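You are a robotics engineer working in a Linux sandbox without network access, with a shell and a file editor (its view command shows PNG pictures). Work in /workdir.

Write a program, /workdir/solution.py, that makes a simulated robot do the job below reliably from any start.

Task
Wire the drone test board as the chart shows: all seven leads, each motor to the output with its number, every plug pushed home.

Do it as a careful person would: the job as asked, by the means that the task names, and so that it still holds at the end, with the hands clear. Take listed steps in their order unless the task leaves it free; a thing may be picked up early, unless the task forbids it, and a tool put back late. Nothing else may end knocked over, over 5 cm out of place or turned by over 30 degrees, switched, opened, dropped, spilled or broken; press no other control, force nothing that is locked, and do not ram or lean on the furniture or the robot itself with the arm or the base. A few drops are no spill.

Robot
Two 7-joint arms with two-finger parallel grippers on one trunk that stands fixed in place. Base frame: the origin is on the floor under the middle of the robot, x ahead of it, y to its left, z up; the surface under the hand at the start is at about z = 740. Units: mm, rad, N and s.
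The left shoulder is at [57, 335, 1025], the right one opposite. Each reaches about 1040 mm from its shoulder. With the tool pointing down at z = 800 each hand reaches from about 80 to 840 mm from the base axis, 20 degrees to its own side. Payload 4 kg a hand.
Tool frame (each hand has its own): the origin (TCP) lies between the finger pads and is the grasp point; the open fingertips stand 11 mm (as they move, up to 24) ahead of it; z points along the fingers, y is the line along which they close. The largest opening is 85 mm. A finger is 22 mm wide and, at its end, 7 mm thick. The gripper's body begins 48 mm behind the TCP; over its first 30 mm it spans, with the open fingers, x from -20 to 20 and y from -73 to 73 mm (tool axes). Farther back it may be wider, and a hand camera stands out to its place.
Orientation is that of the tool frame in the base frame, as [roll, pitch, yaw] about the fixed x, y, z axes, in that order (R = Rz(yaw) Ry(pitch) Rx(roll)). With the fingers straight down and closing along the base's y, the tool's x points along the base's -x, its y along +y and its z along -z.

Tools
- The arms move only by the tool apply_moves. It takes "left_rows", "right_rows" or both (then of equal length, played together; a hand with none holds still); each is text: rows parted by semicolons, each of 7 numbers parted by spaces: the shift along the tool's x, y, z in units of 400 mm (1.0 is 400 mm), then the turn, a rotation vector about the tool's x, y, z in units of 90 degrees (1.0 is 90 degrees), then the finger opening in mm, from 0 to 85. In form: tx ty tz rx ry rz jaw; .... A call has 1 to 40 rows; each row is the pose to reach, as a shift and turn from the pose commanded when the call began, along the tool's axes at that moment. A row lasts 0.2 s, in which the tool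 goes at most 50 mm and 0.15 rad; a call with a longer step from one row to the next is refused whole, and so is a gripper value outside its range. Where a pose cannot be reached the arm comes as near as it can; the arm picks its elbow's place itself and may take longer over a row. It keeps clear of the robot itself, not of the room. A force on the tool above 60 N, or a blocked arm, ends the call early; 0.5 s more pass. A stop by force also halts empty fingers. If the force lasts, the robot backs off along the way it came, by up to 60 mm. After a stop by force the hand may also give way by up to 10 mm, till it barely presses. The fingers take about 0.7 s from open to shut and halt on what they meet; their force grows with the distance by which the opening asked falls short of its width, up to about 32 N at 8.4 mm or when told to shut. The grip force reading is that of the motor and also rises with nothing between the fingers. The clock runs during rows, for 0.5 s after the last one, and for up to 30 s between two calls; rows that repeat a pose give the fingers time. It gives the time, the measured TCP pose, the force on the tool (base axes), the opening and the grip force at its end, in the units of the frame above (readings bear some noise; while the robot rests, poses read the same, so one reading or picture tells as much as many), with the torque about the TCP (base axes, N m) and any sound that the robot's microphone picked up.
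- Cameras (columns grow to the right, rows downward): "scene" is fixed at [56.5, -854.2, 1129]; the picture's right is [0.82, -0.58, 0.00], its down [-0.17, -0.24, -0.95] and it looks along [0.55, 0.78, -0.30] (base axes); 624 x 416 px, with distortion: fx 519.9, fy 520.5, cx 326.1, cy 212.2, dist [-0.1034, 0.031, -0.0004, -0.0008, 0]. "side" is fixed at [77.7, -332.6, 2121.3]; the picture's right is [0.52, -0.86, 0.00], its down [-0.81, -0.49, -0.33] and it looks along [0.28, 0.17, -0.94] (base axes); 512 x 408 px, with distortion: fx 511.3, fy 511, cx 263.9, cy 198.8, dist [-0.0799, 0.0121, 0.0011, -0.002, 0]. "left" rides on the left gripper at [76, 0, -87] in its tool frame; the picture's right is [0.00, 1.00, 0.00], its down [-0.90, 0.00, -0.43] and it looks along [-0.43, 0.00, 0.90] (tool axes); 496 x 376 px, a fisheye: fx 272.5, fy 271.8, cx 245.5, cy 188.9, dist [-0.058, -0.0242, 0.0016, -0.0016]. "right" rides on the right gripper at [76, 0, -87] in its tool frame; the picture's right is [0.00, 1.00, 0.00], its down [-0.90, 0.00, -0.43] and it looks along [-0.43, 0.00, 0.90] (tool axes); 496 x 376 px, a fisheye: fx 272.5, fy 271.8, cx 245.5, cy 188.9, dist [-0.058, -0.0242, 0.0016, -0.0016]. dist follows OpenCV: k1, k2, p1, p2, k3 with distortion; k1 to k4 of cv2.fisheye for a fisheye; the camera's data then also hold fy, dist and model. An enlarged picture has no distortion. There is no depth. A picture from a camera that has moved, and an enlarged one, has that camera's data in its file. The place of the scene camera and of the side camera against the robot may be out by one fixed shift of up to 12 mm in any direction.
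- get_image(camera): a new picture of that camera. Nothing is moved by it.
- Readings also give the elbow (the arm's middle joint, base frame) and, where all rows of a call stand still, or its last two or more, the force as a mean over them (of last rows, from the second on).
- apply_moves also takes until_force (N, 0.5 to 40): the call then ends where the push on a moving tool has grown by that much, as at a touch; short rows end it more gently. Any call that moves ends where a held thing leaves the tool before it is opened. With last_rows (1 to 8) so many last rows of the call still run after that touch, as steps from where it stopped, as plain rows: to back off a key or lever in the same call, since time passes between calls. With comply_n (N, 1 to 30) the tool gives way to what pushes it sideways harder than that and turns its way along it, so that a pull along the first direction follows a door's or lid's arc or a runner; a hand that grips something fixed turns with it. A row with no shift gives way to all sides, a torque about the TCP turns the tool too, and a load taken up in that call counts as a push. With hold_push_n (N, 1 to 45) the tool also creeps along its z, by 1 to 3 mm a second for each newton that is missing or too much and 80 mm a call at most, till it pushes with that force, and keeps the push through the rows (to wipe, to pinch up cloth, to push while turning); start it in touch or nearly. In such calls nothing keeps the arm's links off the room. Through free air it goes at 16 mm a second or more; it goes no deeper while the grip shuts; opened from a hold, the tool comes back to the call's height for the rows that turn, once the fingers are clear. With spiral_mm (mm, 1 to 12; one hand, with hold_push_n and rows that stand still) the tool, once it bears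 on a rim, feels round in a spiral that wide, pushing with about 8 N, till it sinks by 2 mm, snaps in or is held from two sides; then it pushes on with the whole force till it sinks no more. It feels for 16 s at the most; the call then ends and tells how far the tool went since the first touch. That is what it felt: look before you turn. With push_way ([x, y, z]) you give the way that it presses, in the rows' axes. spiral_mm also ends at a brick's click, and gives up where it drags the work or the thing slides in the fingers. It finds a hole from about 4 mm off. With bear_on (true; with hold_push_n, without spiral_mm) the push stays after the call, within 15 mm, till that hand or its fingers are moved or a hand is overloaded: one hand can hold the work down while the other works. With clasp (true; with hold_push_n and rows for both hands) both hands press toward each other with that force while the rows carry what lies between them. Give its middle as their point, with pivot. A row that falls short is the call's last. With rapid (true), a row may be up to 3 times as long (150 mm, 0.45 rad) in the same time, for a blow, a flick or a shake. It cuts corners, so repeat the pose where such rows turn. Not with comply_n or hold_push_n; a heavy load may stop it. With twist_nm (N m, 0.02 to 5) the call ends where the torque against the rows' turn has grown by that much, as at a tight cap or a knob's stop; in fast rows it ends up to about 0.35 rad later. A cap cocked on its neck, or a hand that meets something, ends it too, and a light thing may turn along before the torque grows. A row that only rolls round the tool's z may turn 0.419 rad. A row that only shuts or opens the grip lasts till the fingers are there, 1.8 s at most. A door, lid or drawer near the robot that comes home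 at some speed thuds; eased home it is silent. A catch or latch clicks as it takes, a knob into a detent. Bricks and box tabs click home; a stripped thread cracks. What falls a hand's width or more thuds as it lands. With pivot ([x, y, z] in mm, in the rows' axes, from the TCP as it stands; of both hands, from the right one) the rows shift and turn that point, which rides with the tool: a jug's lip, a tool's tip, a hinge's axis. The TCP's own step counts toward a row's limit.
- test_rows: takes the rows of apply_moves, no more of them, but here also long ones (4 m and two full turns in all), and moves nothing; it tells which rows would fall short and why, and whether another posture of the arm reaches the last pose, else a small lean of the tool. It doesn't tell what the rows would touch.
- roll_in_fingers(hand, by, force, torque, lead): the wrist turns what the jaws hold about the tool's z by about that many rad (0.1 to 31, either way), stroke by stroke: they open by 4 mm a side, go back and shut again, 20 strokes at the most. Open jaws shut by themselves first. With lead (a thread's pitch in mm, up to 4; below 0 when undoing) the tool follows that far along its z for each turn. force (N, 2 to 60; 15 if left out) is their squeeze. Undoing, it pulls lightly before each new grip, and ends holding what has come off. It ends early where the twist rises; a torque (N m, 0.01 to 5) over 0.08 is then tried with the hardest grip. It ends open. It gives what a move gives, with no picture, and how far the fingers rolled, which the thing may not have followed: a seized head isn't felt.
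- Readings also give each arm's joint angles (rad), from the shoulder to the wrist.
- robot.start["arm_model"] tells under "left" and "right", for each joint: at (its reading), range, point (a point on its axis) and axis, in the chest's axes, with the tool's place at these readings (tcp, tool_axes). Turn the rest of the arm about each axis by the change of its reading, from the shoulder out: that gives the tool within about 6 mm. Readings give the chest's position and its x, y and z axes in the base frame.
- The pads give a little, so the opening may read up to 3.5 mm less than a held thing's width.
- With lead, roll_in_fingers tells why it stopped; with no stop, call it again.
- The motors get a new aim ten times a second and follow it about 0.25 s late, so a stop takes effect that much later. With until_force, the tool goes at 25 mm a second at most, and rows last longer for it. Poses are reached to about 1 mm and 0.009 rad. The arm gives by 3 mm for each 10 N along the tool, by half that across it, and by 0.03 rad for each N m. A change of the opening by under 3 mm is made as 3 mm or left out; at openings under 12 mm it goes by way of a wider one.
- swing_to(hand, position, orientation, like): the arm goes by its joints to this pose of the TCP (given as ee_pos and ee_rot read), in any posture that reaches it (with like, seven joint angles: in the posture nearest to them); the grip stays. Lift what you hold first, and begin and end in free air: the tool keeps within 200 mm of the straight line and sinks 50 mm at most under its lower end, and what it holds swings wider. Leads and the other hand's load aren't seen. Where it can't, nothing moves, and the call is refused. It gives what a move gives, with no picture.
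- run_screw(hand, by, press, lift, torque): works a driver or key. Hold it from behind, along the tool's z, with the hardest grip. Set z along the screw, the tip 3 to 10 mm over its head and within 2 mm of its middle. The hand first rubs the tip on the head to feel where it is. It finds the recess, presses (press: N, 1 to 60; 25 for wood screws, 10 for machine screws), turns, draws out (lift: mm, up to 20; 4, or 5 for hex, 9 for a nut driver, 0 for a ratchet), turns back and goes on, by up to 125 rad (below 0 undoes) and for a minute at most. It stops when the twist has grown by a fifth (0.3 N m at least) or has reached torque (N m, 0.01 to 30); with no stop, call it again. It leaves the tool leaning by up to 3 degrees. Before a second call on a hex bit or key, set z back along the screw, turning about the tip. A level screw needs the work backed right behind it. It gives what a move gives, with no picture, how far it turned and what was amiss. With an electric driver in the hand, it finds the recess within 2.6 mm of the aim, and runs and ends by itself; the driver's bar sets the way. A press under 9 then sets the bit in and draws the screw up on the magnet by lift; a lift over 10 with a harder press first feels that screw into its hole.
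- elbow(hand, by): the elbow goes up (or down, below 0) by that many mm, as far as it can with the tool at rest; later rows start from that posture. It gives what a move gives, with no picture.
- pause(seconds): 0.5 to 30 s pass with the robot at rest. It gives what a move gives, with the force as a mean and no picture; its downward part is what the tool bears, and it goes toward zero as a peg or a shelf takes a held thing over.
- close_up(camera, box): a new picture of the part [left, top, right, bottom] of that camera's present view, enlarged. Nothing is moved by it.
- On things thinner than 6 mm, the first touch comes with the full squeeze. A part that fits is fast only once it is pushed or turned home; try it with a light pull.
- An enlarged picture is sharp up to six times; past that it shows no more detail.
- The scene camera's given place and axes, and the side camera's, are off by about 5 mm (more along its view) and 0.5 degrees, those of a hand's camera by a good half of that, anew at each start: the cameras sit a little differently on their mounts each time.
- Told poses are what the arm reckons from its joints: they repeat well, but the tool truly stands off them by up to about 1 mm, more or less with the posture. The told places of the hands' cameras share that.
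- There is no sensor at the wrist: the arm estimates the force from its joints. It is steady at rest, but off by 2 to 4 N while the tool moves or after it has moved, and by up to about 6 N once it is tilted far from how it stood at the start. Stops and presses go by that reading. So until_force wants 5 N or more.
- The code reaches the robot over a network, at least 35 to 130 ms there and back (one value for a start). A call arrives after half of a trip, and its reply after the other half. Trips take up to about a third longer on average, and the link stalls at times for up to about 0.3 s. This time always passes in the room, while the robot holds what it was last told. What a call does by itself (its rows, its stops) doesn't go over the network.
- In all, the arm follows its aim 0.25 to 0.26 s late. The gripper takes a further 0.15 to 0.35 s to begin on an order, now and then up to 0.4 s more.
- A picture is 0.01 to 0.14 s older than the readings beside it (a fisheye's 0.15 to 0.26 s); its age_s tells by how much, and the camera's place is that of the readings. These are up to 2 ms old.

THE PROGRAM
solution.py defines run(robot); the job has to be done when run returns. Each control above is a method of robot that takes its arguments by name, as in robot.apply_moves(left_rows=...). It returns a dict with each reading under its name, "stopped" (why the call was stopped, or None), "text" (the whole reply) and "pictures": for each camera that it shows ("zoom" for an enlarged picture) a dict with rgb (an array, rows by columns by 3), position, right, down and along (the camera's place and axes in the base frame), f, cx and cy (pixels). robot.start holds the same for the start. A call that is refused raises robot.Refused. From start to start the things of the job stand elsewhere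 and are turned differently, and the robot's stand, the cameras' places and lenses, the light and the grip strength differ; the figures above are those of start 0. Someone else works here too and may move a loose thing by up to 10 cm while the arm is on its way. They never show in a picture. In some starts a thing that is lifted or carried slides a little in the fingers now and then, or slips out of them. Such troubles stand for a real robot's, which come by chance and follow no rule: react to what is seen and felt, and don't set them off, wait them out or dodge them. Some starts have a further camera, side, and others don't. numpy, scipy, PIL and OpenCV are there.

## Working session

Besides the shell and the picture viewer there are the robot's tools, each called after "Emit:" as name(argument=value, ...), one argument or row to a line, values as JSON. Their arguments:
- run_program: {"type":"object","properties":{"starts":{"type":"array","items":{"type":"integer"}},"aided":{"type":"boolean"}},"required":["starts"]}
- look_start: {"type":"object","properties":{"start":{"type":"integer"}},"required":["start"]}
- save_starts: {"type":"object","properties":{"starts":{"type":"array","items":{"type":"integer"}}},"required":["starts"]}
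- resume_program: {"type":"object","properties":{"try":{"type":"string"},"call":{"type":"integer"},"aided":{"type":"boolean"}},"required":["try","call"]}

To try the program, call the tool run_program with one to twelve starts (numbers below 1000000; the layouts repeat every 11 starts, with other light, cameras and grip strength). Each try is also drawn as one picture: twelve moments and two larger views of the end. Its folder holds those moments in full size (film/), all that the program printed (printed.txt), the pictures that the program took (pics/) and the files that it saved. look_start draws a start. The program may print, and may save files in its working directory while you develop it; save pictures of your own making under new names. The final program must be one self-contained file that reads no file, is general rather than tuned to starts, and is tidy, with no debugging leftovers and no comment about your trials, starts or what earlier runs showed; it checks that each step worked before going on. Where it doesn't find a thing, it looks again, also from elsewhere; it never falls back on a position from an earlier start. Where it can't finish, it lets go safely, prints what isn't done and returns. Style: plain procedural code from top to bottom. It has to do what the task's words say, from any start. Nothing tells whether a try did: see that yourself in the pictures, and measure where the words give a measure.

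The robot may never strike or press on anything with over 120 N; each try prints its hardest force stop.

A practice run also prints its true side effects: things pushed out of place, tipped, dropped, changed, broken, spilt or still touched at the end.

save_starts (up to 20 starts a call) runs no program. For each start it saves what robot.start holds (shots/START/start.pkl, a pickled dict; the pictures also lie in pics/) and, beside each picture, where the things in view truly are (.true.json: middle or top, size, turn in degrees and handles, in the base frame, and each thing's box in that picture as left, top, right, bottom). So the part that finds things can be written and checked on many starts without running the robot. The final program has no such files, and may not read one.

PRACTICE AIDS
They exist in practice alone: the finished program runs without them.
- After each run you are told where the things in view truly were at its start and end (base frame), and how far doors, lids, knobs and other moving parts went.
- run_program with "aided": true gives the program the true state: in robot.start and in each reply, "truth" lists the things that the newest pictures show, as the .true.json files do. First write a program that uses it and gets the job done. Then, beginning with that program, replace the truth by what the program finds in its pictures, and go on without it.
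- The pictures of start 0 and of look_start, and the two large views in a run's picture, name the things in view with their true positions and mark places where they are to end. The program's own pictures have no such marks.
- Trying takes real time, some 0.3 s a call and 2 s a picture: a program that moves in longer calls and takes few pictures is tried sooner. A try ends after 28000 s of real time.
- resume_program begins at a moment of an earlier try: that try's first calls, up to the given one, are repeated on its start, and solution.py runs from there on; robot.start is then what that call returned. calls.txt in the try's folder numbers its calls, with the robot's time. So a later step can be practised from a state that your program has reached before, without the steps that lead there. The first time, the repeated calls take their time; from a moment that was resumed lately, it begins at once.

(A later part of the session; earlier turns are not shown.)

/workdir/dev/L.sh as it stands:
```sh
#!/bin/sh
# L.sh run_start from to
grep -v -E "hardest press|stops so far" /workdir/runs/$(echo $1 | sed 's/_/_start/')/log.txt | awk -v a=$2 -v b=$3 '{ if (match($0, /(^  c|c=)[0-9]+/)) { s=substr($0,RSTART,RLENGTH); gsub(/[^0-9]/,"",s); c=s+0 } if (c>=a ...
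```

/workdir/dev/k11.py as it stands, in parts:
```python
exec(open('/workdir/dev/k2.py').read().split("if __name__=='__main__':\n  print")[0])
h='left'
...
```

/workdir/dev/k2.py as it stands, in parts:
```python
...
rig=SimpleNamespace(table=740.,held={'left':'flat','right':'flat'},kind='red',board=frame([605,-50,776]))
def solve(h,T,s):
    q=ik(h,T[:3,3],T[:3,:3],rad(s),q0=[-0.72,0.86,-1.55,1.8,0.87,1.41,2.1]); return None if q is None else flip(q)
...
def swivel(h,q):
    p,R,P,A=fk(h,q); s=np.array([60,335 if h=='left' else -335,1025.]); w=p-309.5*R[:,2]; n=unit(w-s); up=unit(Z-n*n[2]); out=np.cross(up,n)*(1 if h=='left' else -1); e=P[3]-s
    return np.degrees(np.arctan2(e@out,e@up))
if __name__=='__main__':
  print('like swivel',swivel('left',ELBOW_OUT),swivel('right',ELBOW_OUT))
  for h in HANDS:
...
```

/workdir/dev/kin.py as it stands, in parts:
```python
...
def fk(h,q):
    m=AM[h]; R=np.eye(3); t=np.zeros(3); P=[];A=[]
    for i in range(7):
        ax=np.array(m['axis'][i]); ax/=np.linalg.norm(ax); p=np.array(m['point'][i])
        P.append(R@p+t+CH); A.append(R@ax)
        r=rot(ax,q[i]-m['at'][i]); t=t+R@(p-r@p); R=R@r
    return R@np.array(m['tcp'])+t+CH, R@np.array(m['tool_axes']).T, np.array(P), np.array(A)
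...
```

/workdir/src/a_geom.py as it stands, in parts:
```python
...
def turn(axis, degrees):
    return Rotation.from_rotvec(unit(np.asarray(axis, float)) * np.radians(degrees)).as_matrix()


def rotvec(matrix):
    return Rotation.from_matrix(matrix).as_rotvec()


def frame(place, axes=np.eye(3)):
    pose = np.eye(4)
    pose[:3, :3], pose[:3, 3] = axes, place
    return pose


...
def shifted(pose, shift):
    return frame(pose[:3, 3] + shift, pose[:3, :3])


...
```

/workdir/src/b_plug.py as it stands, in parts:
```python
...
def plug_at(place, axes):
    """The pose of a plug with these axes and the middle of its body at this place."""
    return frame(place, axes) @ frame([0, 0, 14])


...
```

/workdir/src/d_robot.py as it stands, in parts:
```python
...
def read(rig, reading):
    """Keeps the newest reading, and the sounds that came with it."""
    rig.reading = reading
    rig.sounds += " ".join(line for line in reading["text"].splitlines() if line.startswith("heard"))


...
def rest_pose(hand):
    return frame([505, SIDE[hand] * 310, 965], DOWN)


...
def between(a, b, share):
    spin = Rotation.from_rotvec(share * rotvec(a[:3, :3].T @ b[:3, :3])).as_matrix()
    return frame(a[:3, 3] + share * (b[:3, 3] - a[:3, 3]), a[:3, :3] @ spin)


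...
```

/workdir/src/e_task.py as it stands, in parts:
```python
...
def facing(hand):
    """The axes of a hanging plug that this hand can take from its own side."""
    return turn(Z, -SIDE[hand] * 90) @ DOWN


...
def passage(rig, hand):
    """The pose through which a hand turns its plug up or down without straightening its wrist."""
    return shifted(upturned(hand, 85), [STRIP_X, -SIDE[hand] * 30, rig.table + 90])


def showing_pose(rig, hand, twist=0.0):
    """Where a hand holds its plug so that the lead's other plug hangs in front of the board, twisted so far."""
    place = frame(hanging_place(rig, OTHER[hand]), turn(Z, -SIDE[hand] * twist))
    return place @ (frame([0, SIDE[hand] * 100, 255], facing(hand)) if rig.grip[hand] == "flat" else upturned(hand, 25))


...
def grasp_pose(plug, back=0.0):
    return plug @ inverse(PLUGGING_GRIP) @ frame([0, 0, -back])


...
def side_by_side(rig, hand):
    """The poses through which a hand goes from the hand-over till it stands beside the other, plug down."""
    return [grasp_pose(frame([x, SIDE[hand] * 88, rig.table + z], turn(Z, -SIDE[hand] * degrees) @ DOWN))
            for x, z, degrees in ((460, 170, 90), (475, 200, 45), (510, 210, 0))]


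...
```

```bash
cd /workdir; dev/L.sh 021_9 1 98 190 | grep -E -B2 -A1 "short|reach" | head -24; dev/L.sh 021_6 1 300 190 | grep -E -B2 -A1 "short|reach" | head
```

```text
n016 t=156.5 c=76 held red at [509.4 -87.1 965.4] axis [0. -0.01 -1. ] yaw 0 TRUE [0.4 -0.9 0.4] tilt 0/0 share=0.96 moved=[-0. 0. 0.1 -0.1 0. 0. ] grip=[0.2 0.7 -1.4 0.4 -0.1 0.1]
 c77 t=159.6 l [611.4 -53.8 968.5] q=[1.4 -1.6 1.5 -3.1] sw=-111 w=21.1 | r [614.4 -256.2 965.5] q=[1.8 -1.8 -0.9 -1.2] sw=48 w=21.1
 >> left hand out of reach, approached as far as the arm can: row 6 (row 6: joint 7 at its end (1 is at the shoulder); short by 41.0 mm and 0.017 rad)
t=159.6 c=77 TROUBLE the left hand ended 127 mm and 1 degrees short of its goal grip={'left': 'good', 'right': 'good'} stuck=0
 c78 t=161.2 pause {'seconds': 1} 
--
n018 t=169.8 c=82 held red at [509.2 -87.4 965. ] axis [0. -0. -1.] yaw 0 TRUE [0.2 -0.6 0. ] tilt 0/0 share=0.99 moved=[0. 0. 0.1 -0.1 0. 0. ] grip=[0.2 0.7 -1.2 0.3 -0.1 0.1]
 c83 t=172.3 l [608.6 -49.9 968.4] q=[1.4 -1.6 1.5 -3.1] sw=-109 w=21.1 | r [614.3 -256.2 967.3] q=[1.8 -1.8 -0.9 -1.2] sw=47 w=21.1
 >> left hand out of reach, approached as far as the arm can: row 6 (row 6: joint 7 at its end (1 is at the shoulder); short by 45.0 mm and 0.017 rad)
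t=172.3 c=83 TROUBLE the left hand ended 129 mm and 1 degrees short of its goal grip={'left': 'good', 'right': 'good'} stuck=1
 c84 t=173.9 pause {'seconds': 1} 
--
n020 t=182.7 c=88 held red at [509.1 -87.1 965. ] axis [0. -0. -1.] yaw -0 TRUE [1.1 -0.9 -0. ] tilt 0/0 share=0.97 moved=[0. 0. 0.1 -0.1 0. 0. ] grip=[0.2 0.7 -1.1 0.3 -0. 0.1]
 c89 t=185.3 l [608.3 -50.5 968.4] q=[1.4 -1.6 1.5 -3.1] sw=-110 w=21.1 | r [615.3 -254.8 966.5] q=[1.8 -1.8 -0.9 -1.2] sw=45 w=20.8
 >> left hand out of reach, approached as far as the arm can: row 6 (row 6: joint 7 at its end (1 is at the shoulder); short by 45.0 mm and 0.017 rad)
t=185.3 c=89 TROUBLE the left hand ended 129 mm and 1 degrees short of its goal grip={'left': 'good', 'right': 'good'} stuck=2
 c90 t=186.9 pause {'seconds': 1} 
 c181 t=357.5 l [547.8 -49.7 806.6] q=[1.6 -1.2 -1.6 -1.9] sw=79 w=26.8
 c182 t=359.1 l [493.4 -49.5 926.6] q=[1.7 -1.4 -1.7 -1.9] sw=77 w=26.8
 >> left hand out of reach, approached as far as the arm can: row 5 (row 5: the arm would meet the other arm; short by 28.0 mm and 0.0 rad)
t=359.1 c=182 TROUBLE the left hand ended 43 mm and 0 degrees short of its goal grip={'left': None, 'right': None} stuck=0
 c183 t=360.7 pause {'seconds': 1} 
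 c184 t=362.0 l [493.6 -49.4 926.3] q=[1.7 -1.4 -1.7 -1.9] sw=77 w=34.8
 c185 t=362.8 l [493.6 -49.4 926.3] q=[1.7 -1.4 -1.7 -1.9] sw=77 w=34.8
 >> left hand out of reach, approached as far as the arm can: row 1 (row 1: the arm would meet the other arm; short by 12.0 mm and 0.0 rad)
 c186 t=365.6 l [505.5 310.8 966.1] q=[1.6 -2. -1.7 -1. ] sw=82 w=34.8
```

```bash
cd /workdir; cat > dev/ctl.py <<'E'
exec(open('/workdir/dev/k2.py').read().split("if __name__=='__main__':\n  print")[0])
LO,HI=np.array(AM['left']['range']).T
def follow(h,q,poses,W=np.ones(7),n=20):
    """minimum-norm following; returns list of q"""
    out=[q.copy()]; p,R,_,_=fk(h,q); a=frame(p,R)
    for b in poses:
        for t in np.linspace(0,1,n+1)[1:]:
            T=between(a,b,t)
            for _ in range(3):
                p,R,P,A=fk(h,q); J=np.vstack([np.cross(A,p-P).T,300*A.T])
                err=np.r_[T[:3,3]-p,300*rotvec(T[:3,:3]@R.T)]
                q=q+W*(J.T@np.linalg.solve((J*W)@J.T+25*np.eye(6),err))
            out.append(q.copy())
        a=b
    return np.array(out)
if __name__=='__main__':
    rig.grip={'left':'good','right':'good'}; h='right'
    def rep(name,T,s,poses,W=np.ones(7)):
        Q=follow(h,solve(h,T,s),poses,W); print(name,' | '.join('%s sw %.0f'%(q[3:],swivel(h,q)) for q in Q[20::20]),'minq6 %.2f'%min(-Q[:,5]))
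    g=grasp_pose(plug_at([445,-24,830],facing(h))); ps=passage(rig,h)
    rep('up (obs 91,120)',g,95,[shifted(between(g,ps,.5),20*X),ps,showing_pose(rig,h)])
    rep('down (obs 4,-44)',shifted(showing_pose(rig,h),-20*Z),85,[ps,*side_by_side(rig,h)])
    rep('rest->standby (obs 106-110)',rest_pose(h),80,[grasp_pose(plug_at([445,-30,830],facing(h)),115)])
    rep('sbs (obs 37)',side_by_side(rig,h)[0],87,side_by_side(rig,h)[1:])
E
python3 dev/ctl.py | sed -E 's/ +/ /g; s/\[ /[/g'
```

```text
[[-3.1 -2.2 -3.1 0. -3.1 -2. -3.1]
 [3.1 2.2 3.1 2.5 3.1 2. 3.1]]
up (obs 91,120) [2.2 -1.1 -1.1 0.2] sw 89 | [2.3 -0.4 -0.9 0.5] sw 89 | [2.1 1.1 -0.4 0.6] sw 125 minq6 0.41
down (obs 4,-44) [2.3 -0.1 -0.8 -0. ] sw 66 | [1.9 -0.7 0.8 -1.3] sw 5 | [2.1 -0.6 0.4 -2.2] sw -0 | [1.9 0.1 0.5 -3.8] sw -17 minq6 -0.85
rest->standby (obs 106-110) [1.9 -1.9 -1.5 0.1] sw 109 minq6 1.45
sbs (obs 37) [2.1 -1.9 -0.8 -0.8] sw 57 | [1.9 -1.9 -1.1 -1.7] sw 37 minq6 0.83
```

```bash
cd /workdir; cat > dev/c2.py <<'E'
exec(open('/workdir/dev/ctl.py').read().split("if __name__=='__main__':\n    rig")[0])
h='right'; rig.grip={'left':'good','right':'good'}
def up(tilt,w,roll,z,x=445):
    way=turn(Z,w)@X; axes=turn(np.cross(Z,way),tilt)@turn(Z,-roll)
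    return grasp_pose(plug_at(np.array([x,30,z])+0.9*tilt*way+(288-tilt**2/150)*Z,axes))
g=grasp_pose(plug_at([445,-24,830],facing(h))); q0={s:solve(h,g,s) for s in (70,82,95,108)}
def ez(q): return fk(h,q)[2][3][2]
for w,roll,z in ((28,85,830),(10,100,830),(0,110,830),(28,105,830),(28,105,780),(10,100,780),(0,90,800),(-10,110,800)):
  for tt,tw in ((25,28),(10,28),(25,0)):
    ps=up(85,w,roll,z); top=up(tt,tw,90,910); r=[]
    for s in q0:
        Q=follow(h,q0[s].copy(),[shifted(between(g,ps,.5),20*X),ps,top],n=8)
        r.append('%.2f/%.2f q4 %.2f sw%3.0f ez%d'%(min(-Q[:,5]),max(-Q[:,5]),Q[:,3].max(),swivel(h,Q[-1]),min(ez(q) for q in Q)))
    print(w,roll,z,tt,tw,' | '.join(r))
E
python3 dev/c2.py | tail -n +3
```

```text
28 85 830 25 28 0.57/1.09 q4 2.36 sw 87 ez1001 | 0.82/1.02 q4 2.36 sw101 ez927 | 0.61/1.15 q4 2.36 sw115 ez855 | 0.46/1.36 q4 2.37 sw126 ez803
28 85 830 10 28 0.57/1.09 q4 2.36 sw 90 ez959 | 0.76/1.02 q4 2.36 sw107 ez873 | 0.41/1.15 q4 2.36 sw129 ez777 | -0.24/1.36 q4 2.36 sw164 ez680
28 85 830 25 0 0.57/1.33 q4 2.39 sw 85 ez981 | 0.82/1.17 q4 2.39 sw 99 ez912 | 0.89/1.15 q4 2.39 sw113 ez840 | 0.65/1.36 q4 2.39 sw128 ez772
10 100 830 25 28 0.62/1.75 q4 2.45 sw 40 ez1182 | 0.89/1.62 q4 2.44 sw 49 ez1124 | 1.14/1.54 q4 2.44 sw 61 ez1060 | 1.25/1.52 q4 2.44 sw 73 ez996
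10 100 830 10 28 0.62/1.94 q4 2.45 sw 34 ez1182 | 0.89/1.79 q4 2.45 sw 44 ez1124 | 1.14/1.63 q4 2.45 sw 55 ez1060 | 1.35/1.56 q4 2.45 sw 67 ez996
10 100 830 25 0 0.62/2.05 q4 2.45 sw 38 ez1182 | 0.89/1.92 q4 2.45 sw 47 ez1124 | 1.14/1.77 q4 2.45 sw 57 ez1060 | 1.35/1.64 q4 2.45 sw 69 ez996
0 110 830 25 28 0.65/2.02 q4 2.47 sw 21 ez1182 | 0.91/1.92 q4 2.46 sw 28 ez1124 | 1.14/1.83 q4 2.46 sw 36 ez1060 | 1.36/1.79 q4 2.46 sw 45 ez996
0 110 830 10 28 0.65/2.27 q4 2.47 sw 12 ez1182 | 0.91/2.18 q4 2.46 sw 19 ez1124 | 1.14/2.06 q4 2.46 sw 27 ez1060 | 1.36/1.92 q4 2.46 sw 36 ez996
0 110 830 25 0 0.65/2.30 q4 2.46 sw 19 ez1182 | 0.91/2.22 q4 2.46 sw 26 ez1124 | 1.14/2.12 q4 2.46 sw 33 ez1060 | 1.36/2.00 q4 2.45 sw 42 ez996
28 105 830 25 28 0.68/1.10 q4 2.38 sw 91 ez978 | 0.76/1.07 q4 2.38 sw105 ez905 | 0.57/1.16 q4 2.38 sw118 ez841 | 0.44/1.37 q4 2.38 sw128 ez796
28 105 830 10 28 0.68/1.12 q4 2.39 sw 93 ez945 | 0.71/1.08 q4 2.39 sw110 ez859 | 0.39/1.16 q4 2.39 sw130 ez772 | -0.26/1.37 q4 2.39 sw166 ez677
28 105 830 25 0 0.68/1.32 q4 2.40 sw 86 ez977 | 0.85/1.23 q4 2.40 sw 99 ez911 | 0.90/1.19 q4 2.40 sw113 ez842 | 0.67/1.37 q4 2.41 sw127 ez778
28 105 780 25 28 0.66/1.16 q4 2.39 sw 84 ez1018 | 0.87/1.10 q4 2.39 sw 98 ez942 | 0.65/1.15 q4 2.39 sw112 ez869 | 0.49/1.36 q4 2.39 sw124 ez813
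28 105 780 10 28 0.66/1.18 q4 2.39 sw 84 ez989 | 0.86/1.12 q4 2.39 sw100 ez907 | 0.54/1.15 q4 2.39 sw121 ez810 | -0.09/1.36 q4 2.39 sw145 ez680
28 105 780 25 0 0.66/1.40 q4 2.41 sw 81 ez1003 | 0.91/1.25 q4 2.41 sw 94 ez937 | 0.97/1.20 q4 2.41 sw108 ez865 | 0.74/1.36 q4 2.41 sw123 ez796
10 100 780 25 28 0.61/1.81 q4 2.46 sw 36 ez1182 | 0.88/1.68 q4 2.45 sw 45 ez1124 | 1.13/1.60 q4 2.45 sw 56 ez1060 | 1.32/1.56 q4 2.45 sw 68 ez996
10 100 780 10 28 0.61/2.00 q4 2.45 sw 31 ez1182 | 0.88/1.85 q4 2.45 sw 40 ez1124 | 1.13/1.69 q4 2.45 sw 51 ez1060 | 1.35/1.61 q4 2.45 sw 63 ez996
10 100 780 25 0 0.61/2.08 q4 2.46 sw 36 ez1182 | 0.88/1.95 q4 2.46 sw 45 ez1124 | 1.13/1.80 q4 2.45 sw 55 ez1060 | 1.35/1.67 q4 2.45 sw 66 ez996
0 90 800 25 28 0.56/2.14 q4 2.46 sw 12 ez1182 | 0.85/2.06 q4 2.46 sw 19 ez1124 | 1.11/1.98 q4 2.46 sw 27 ez1060 | 1.34/1.92 q4 2.45 sw 37 ez996
0 90 800 10 28 0.56/2.37 q4 2.46 sw  4 ez1182 | 0.85/2.28 q4 2.46 sw 12 ez1124 | 1.11/2.15 q4 2.46 sw 20 ez1060 | 1.34/2.02 q4 2.45 sw 31 ez996
0 90 800 25 0 0.56/2.35 q4 2.46 sw 14 ez1182 | 0.85/2.28 q4 2.46 sw 21 ez1124 | 1.11/2.18 q4 2.46 sw 29 ez1060 | 1.34/2.05 q4 2.45 sw 38 ez996
-10 110 800 25 28 0.62/2.28 q4 2.45 sw -1 ez1182 | 0.90/2.22 q4 2.45 sw  5 ez1124 | 1.14/2.16 q4 2.44 sw 11 ez1060 | 1.36/2.12 q4 2.44 sw 17 ez996
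-10 110 800 10 28 0.62/2.53 q4 2.43 sw-10 ez1182 | 0.90/2.48 q4 2.43 sw -5 ez1124 | 1.14/2.42 q4 2.43 sw  0 ez1060 | 1.36/2.34 q4 2.43 sw  7 ez996
-10 110 800 25 0 0.62/2.46 q4 2.43 sw  2 ez1182 | 0.90/2.43 q4 2.43 sw  6 ez1124 | 1.14/2.38 q4 2.43 sw 12 ez1060 | 1.36/2.31 q4 2.43 sw 18 ez996
```

```bash
cd /workdir; ls; wc -l src/*; cat build.sh; cat src/a_geom.py
```

```text
build.sh
dev
pics
runs
shots
solution.py
src
start0
v
  134 src/a_geom.py
  255 src/b_plug.py
   95 src/c_board.py
  218 src/d_robot.py
  628 src/e_task.py
   58 src/z_debug.py
 1388 total
#!/bin/sh
cd /workdir; cat src/[a-e]_*.py "$@" src/z_debug.py > solution.py; python3 -c "import ast;ast.parse(open('/workdir/solution.py').read())"
"""Wires the drone test board: seven leads, each taken up with two hands and pushed home."""
import time
from contextlib import suppress
from types import SimpleNamespace

import cv2
import numpy as np
from scipy.ndimage import gaussian_filter1d, maximum_filter
from scipy.optimize import least_squares
from scipy.spatial.transform import Rotation

# ---------------------------------------------------------------- geometry

X, Y, Z = np.eye(3)
DOWN = np.diag([-1.0, 1.0, -1.0])


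def unit(v):
    return v / np.maximum(np.linalg.norm(v, axis=-1, keepdims=True), 1e-9)


def turn(axis, degrees):
    return Rotation.from_rotvec(unit(np.asarray(axis, float)) * np.radians(degrees)).as_matrix()


def rotvec(matrix):
    return Rotation.from_matrix(matrix).as_rotvec()


def frame(place, axes=np.eye(3)):
    pose = np.eye(4)
    pose[:3, :3], pose[:3, 3] = axes, place
    return pose


def inverse(pose):
    return frame(-pose[:3, :3].T @ pose[:3, 3], pose[:3, :3].T)


def carry(pose, points):
    return np.asarray(points, float) @ pose[:3, :3].T + pose[:3, 3]


def nudge(six):
    """The small pose given by a shift in mm and a rotation vector in degrees."""
    return frame(six[:3], Rotation.from_rotvec(np.radians(six[3:6])).as_matrix())


def shifted(pose, shift):
    return frame(pose[:3, 3] + shift, pose[:3, :3])


def apart(a, b):
    """Distance in mm and angle in degrees between two poses."""
    return (np.linalg.norm(a[:3, 3] - b[:3, 3]),
            np.degrees(np.linalg.norm(rotvec(a[:3, :3].T @ b[:3, :3]))))


def heading(v):
    return np.degrees(np.arctan2(v[1], v[0]))


def wrap(degrees):
    return (degrees + 180) % 360 - 180


# ---------------------------------------------------------------- pictures

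def project(view, points, pose=None):
    """Pixels at which a view shows points of the base frame."""
    v = carry(inverse(view["pose"] if pose is None else pose), points)
    if view["dist"] is None:
        flat = v[..., :2] / np.maximum(v[..., 2:], 1.0)
    else:
        r = np.maximum(np.linalg.norm(v[..., :2], axis=-1, keepdims=True), 1e-9)
        angle = np.minimum(np.arctan2(r, v[..., 2:]), 1.5)
        bent = angle * (1 + sum(k * angle ** (2 * i + 2) for i, k in enumerate(view["dist"])))
        flat = v[..., :2] / r * bent
    return flat * view["focal"] + view["middle"]


def as_view(picture, mount):
    told = frame(picture["position"], np.c_[picture["right"], picture["down"], picture["along"]])
    told[:3, :3] = Rotation.from_matrix(told[:3, :3]).as_matrix()
    return {"rgb": picture["rgb"].astype(np.float32), "told": told, "pose": told @ mount,
            "focal": np.array([picture["f"], picture.get("fy", picture["f"])]),
            "middle": np.array([picture["cx"], picture["cy"]]) - 0.5,
            "dist": picture["dist"] if picture.get("model") == "fisheye" else None}


def sample(image, pixels):
    pixels = pixels.astype(np.float32)
    return cv2.remap(image, pixels[..., 0], pixels[..., 1], cv2.INTER_LINEAR, borderMode=cv2.BORDER_REPLICATE)


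def in_picture(view, pixels, margin=0):
    size = np.array(view["rgb"].shape[1::-1])
    return np.all((pixels >= margin) & (pixels <= size - 1 - margin), axis=-1)


def find_edges(view, pixels, normals, reach):
    """The strongest colour step near each pixel along its normal: its place and its strength."""
    step = max(0.5, reach / 16)
    along = np.arange(-reach - 3 * step, reach + 3.1 * step, step)
    lines = pixels[:, None] + along[:, None] * normals[:, None]
    aside = (normals[:, ::-1] * [1, -1])[:, None] * max(1.0, step)
    profile = sum(sample(view["rgb"], lines + k * aside) for k in (-1, 0, 1)) / 3
    slope = np.linalg.norm(gaussian_filter1d(profile, 1.5, axis=1, order=1), axis=2)
    peaks = (slope[:, 1:-1] >= slope[:, :-2]) & (slope[:, 1:-1] > slope[:, 2:]) & (abs(along[1:-1]) <= reach)
    merit = peaks * np.sqrt(slope[:, 1:-1]) * np.exp(-0.8 * (along[1:-1] / reach) ** 2)
    best, rows = merit.argmax(axis=1) + 1, np.arange(len(pixels))
    before, top, after = (slope[rows, best + k] for k in (-1, 0, 1))
    offset = along[best] + step * 0.5 * (before - after) / np.minimum(before - 2 * top + after, -1e-6)
    strength = top * 4 * peaks[rows, best - 1] * in_picture(view, pixels, reach + 2)
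    return pixels + np.clip(offset, -reach, reach)[:, None] * normals, strength


def edge_marks(view, points, tangents, reach):
    """For points on an outline: the edges found in the picture, their normals and weights."""
    pixels = project(view, points)
    way = unit(project(view, points + 0.2 * tangents) - pixels)
    normals = way[:, ::-1] * [1, -1]
    found, strength = find_edges(view, pixels, normals, reach)
    return found, normals, np.clip((strength - 6) / 20, 0, 1)


def fit_to_edges(gaps, weights, values, spread, soft):
    """Values, held to zero by their spreads, that make the gaps to the edges small; wide gaps count little."""
    slopes = np.stack([gaps(values + step) - gaps(values - step) for step in 0.01 * np.eye(len(values))], axis=1) / 0.02
    idle = gaps(values) - slopes @ values
    for _ in range(12):
        pulls = slopes.T * weights / (1 + ((idle + slopes @ values) / soft) ** 2) / 0.25 ** 2
        values = np.linalg.solve(pulls @ slopes + np.diag(1 / spread ** 2), -pulls @ idle)
    return values
```

```bash
cd /workdir; cat src/d_robot.py
```

```text
# ---------------------------------------------------------------- the robot

HANDS = ("left", "right")
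SIDE = {"left": 1, "right": -1}
OTHER = {"left": "right", "right": "left"}
ELBOW_OUT = [-0.72, 1.0, -1.75, 1.8, -2.1, -1.6, -1.05]
WRIST_TO_TCP = 309.5
ARM_REACH = 715.0


class Trouble(Exception):
    """A step did not work out."""


def read(rig, reading):
    """Keeps the newest reading, and the sounds that came with it."""
    rig.reading = reading
    rig.sounds += " ".join(line for line in reading["text"].splitlines() if line.startswith("heard"))


def tool(rig, hand):
    return frame(rig.reading[hand + "_ee_pos"], Rotation.from_euler("xyz", rig.reading[hand + "_ee_rot"]).as_matrix())


def force(rig, hand):
    return np.array(rig.reading[hand + "_force"])


def opening(rig, hand):
    return rig.reading[hand + "_gripper_width"]


def joints(rig, hand):
    return rig.reading[hand + "_joint angles"]


def shoulder(hand):
    return np.array([60.0, SIDE[hand] * 335, 1025])


def rest_pose(hand):
    return frame([505, SIDE[hand] * 310, 965], DOWN)


def within_reach(hand, pose):
    """The pose, drawn in toward the shoulder if the arm would have to stretch out fully for it."""
    arm = carry(pose, [0, 0, -WRIST_TO_TCP]) - shoulder(hand)
    excess = np.linalg.norm(arm[:2]) - np.sqrt(max(ARM_REACH ** 2 - arm[2] ** 2, 0))
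    return shifted(pose, -max(excess, 0) * unit(arm * [1, 1, 0]))


def between(a, b, share):
    spin = Rotation.from_rotvec(share * rotvec(a[:3, :3].T @ b[:3, :3])).as_matrix()
    return frame(a[:3, 3] + share * (b[:3, 3] - a[:3, 3]), a[:3, :3] @ spin)


def play(rig, starts, paths, **options):
    """One call that takes each hand through its poses, counted from its pose in `starts`."""
    rows = {}
    for hand, poses in paths.items():
        steps = [inverse(starts[hand]) @ pose for pose in poses]
        rows[hand + "_rows"] = "; ".join(" ".join(
            f"{v:.6f}" for v in (*step[:3, 3] / 400, *rotvec(step[:3, :3]) / (np.pi / 2), rig.jaw[hand])) for step in steps)
    try:
        read(rig, rig.robot.apply_moves(**rows, **options))
    except rig.robot.Refused as refusal:
        raise Trouble(f"a move was refused: {refusal}")


def move(rig, goals, step=45.0, settle=1, ease=3, **options):
    """Takes hands together through their lists of poses, speeding up and slowing down over `ease` rows."""
    ways = {hand: [tool(rig, hand), *poses] for hand, poses in goals.items()}
    legs = np.max([[max(mm / step, degrees / 8, 1e-3) for mm, degrees in map(apart, way, way[1:])]
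                   for way in ways.values()], axis=0)
    marks = np.r_[0, np.cumsum(legs)]
    speeds = np.convolve(np.ones(int(np.ceil(marks[-1]))), np.ones(ease))
    places = np.interp(np.cumsum(speeds) / speeds.sum() * marks[-1], marks, np.arange(len(marks)))
    places = np.r_[places, [len(legs)] * settle]
    starts = np.minimum(places.astype(int), len(legs) - 1)
    poses = {hand: [way[0]] + [between(way[i], way[i + 1], place - i) for i, place in zip(starts, places)]
             for hand, way in ways.items()}
    first = 0
    while first < len(places):
        last = first + 1
        while last < min(len(places), first + 40) and all(apart(p[first], p[last + 1])[1] < 165 for p in poses.values()):
            last += 1
        play(rig, {hand: p[first] for hand, p in poses.items()},
             {hand: p[first + 1:last + 1] for hand, p in poses.items()}, **options)
        first = last
        if rig.reading["stopped"]:
            if options:
                return
            raise Trouble(rig.reading["stopped"])
    for hand, way in ways.items():
        mm, degrees = apart(tool(rig, hand), way[-1])
        if not options and (mm > 8 or degrees > 5):
            raise Trouble(f"the {hand} hand ended {mm:.0f} mm and {degrees:.0f} degrees short of its goal")


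def set_jaw(rig, hand, width):
    rig.jaw[hand] = width
    play(rig, {hand: np.eye(4)}, {hand: [np.eye(4)]})
    return opening(rig, hand)


def wait(rig, seconds):
    read(rig, rig.robot.pause(seconds=seconds))


def elbow_circle(rig, hand):
    """The elbow's place on its circle round the line from shoulder to wrist, upward and outward, and the circle's slope."""
    along = unit(carry(tool(rig, hand), [0, 0, -WRIST_TO_TCP]) - shoulder(hand))
    up = unit(Z - along * along[2])
    return (rig.reading[hand + "_elbow"] - shoulder(hand)) @ np.c_[up, SIDE[hand] * np.cross(up, along)], up[2]


def set_elbow(rig, hand, degrees=85.0):
    """Swings the elbow out to this angle from the upright, which keeps the wrist bent in all poses of the job."""
    elbow, slope = elbow_circle(rig, hand)
    if abs(heading(elbow) - degrees) > 12:
        rise = slope * (np.linalg.norm(elbow) * np.cos(np.radians(degrees)) - elbow[0])
        with suppress(rig.robot.Refused):
            read(rig, rig.robot.elbow(hand=hand, by=float(np.clip(rise, -300, 300))))


def in_posture(rig, hand):
    """Whether an arm has its elbow out and its wrist turned over and bent downward."""
    return joints(rig, hand)[4] < -0.8 and joints(rig, hand)[5] < 0 and heading(elbow_circle(rig, hand)[0]) > 25


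def rolled(pose, degrees):
    """Two poses that lead through a roll of up to a full turn about the tool's own axis."""
    return [pose @ frame([0, 0, 0], turn(Z, share * degrees)) for share in (0.5, 1)]


def unwind(rig, hand):
    """Rolls the wrist back toward the middle of its range, from where the shortest turn to any pose is free."""
    angle = np.degrees(joints(rig, hand)[6])
    excess = angle - np.clip(angle, -110, 70)
    if abs(excess) > 5:
        move(rig, {hand: rolled(tool(rig, hand), -SIDE[hand] * excess)}, settle=0)


def look(rig, hand, around=None, size=0.0):
    """A view from a hand's camera: the whole picture, or enlarged `size` mm to all sides of a point."""
    if around is None:
        return as_view(rig.robot.get_image(camera=hand)["pictures"][hand], rig.mount[hand])
    lens = rig.lens[hand]
    camera = tool(rig, hand) @ rig.seat[hand] @ rig.mount[hand]
    half = np.clip(size * lens["focal"][0] / np.linalg.norm(around - camera[:3, 3]), 42, 150)
    centre = np.clip(project(lens, around, camera), half, np.array(lens["rgb"].shape[1::-1]) - 1 - half)
    box = [int(v) for v in (*(centre - half), *(centre + half))]
    return as_view(rig.robot.close_up(camera=hand, box=box)["pictures"]["zoom"], rig.mount[hand])


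def aimed_at(rig, hand, point, axes, distance):
    """The tool pose with these axes whose camera has a point a little above the middle of its picture."""
    seat = rig.seat[hand]
    return frame(point - axes @ carry(seat, distance * unit(np.array([0, -0.15, 1]))), axes)


def take_posture(rig, hand):
    """Brings an empty arm to the posture that reaches all poses of the job."""
    for x, y, z in ((450, 280, 950), (500, 330, 1000), (430, 350, 1040), (540, 300, 960), (470, 400, 980)):
        if in_posture(rig, hand):
            return
        place = [x, SIDE[hand] * y, z]
        try:
            read(rig, rig.robot.swing_to(hand=hand, position=place, orientation=[np.pi, 0, np.pi], like=ELBOW_OUT))
        except rig.robot.Refused:
            with suppress(Trouble):
                move(rig, {hand: [frame(place, DOWN)]})
    if not in_posture(rig, hand):
        raise Trouble(f"the {hand} arm found no way to its working posture")


def withdraw(rig, hand):
    """Opens a hand a little, draws it back from whatever is between its fingers and takes it to its place of rest."""
    rig.grip[hand] = None
    if opening(rig, hand) < 34:
        set_jaw(rig, hand, 35)
    if apart(tool(rig, hand), rest_pose(hand))[0] > 10:
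        back = within_reach(hand, tool(rig, hand) @ frame([0, 0, -60]))
        with suppress(Trouble):
            move(rig, {hand: [back, within_reach(hand, shifted(back, max(990 - back[2, 3], 0) * Z))]}, settle=0)
    take_posture(rig, hand)
    unwind(rig, hand)
    move(rig, {hand: [rest_pose(hand)]}, settle=0)


def measure_board(rig):
    """Finds the board, and from three views of it with each hand how the hands' cameras truly sit."""
    for hand, x, y in (("right", 520, -120), ("left", 520, 100), ("right", 600, -250), ("left", 600, 250)):
        move(rig, {hand: [frame([x, y, 1010], DOWN)]})
        board = search_board(look(rig, hand), rig.table + SOCKET_HEIGHT)
        if board is not None:
            break
        move(rig, {hand: [rest_pose(hand)]})
    else:
        raise Trouble("the board is not to be seen")
    sights = []
    for hand in (hand, OTHER[hand]):
        for axes in (turn(Z, -SIDE[hand] * 70) @ DOWN, turn(Z, SIDE[hand] * 25) @ DOWN, DOWN @ turn(Y, -LEAN)):
            move(rig, {hand: [aimed_at(rig, hand, board[:3, 3], axes, 230)]}, settle=3)
            view = look(rig, hand)
            rough = search_board(view, board[2, 3])
            if rough is not None:
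                seen, share = board_in_view(view, rough, SOCKETS, np.array([8, 8, 8, 1, 1, 3]), (4, 3, 2, 1.2, 1))
                note(rig, "sight", share=share)
                if share > 0.55:
                    sights.append((hand, view["told"], seen))
        move(rig, {hand: [rest_pose(hand)]})
    if len(sights) < 3:
        raise Trouble("the board's sockets are not to be made out")
    rig.board, rig.mount = solve_mounts(sights, board)
    rig.table = rig.board[2, 3] - SOCKET_HEIGHT
    note(rig, "board", board=rig.board, left=rig.mount["left"], right=rig.mount["right"])
```

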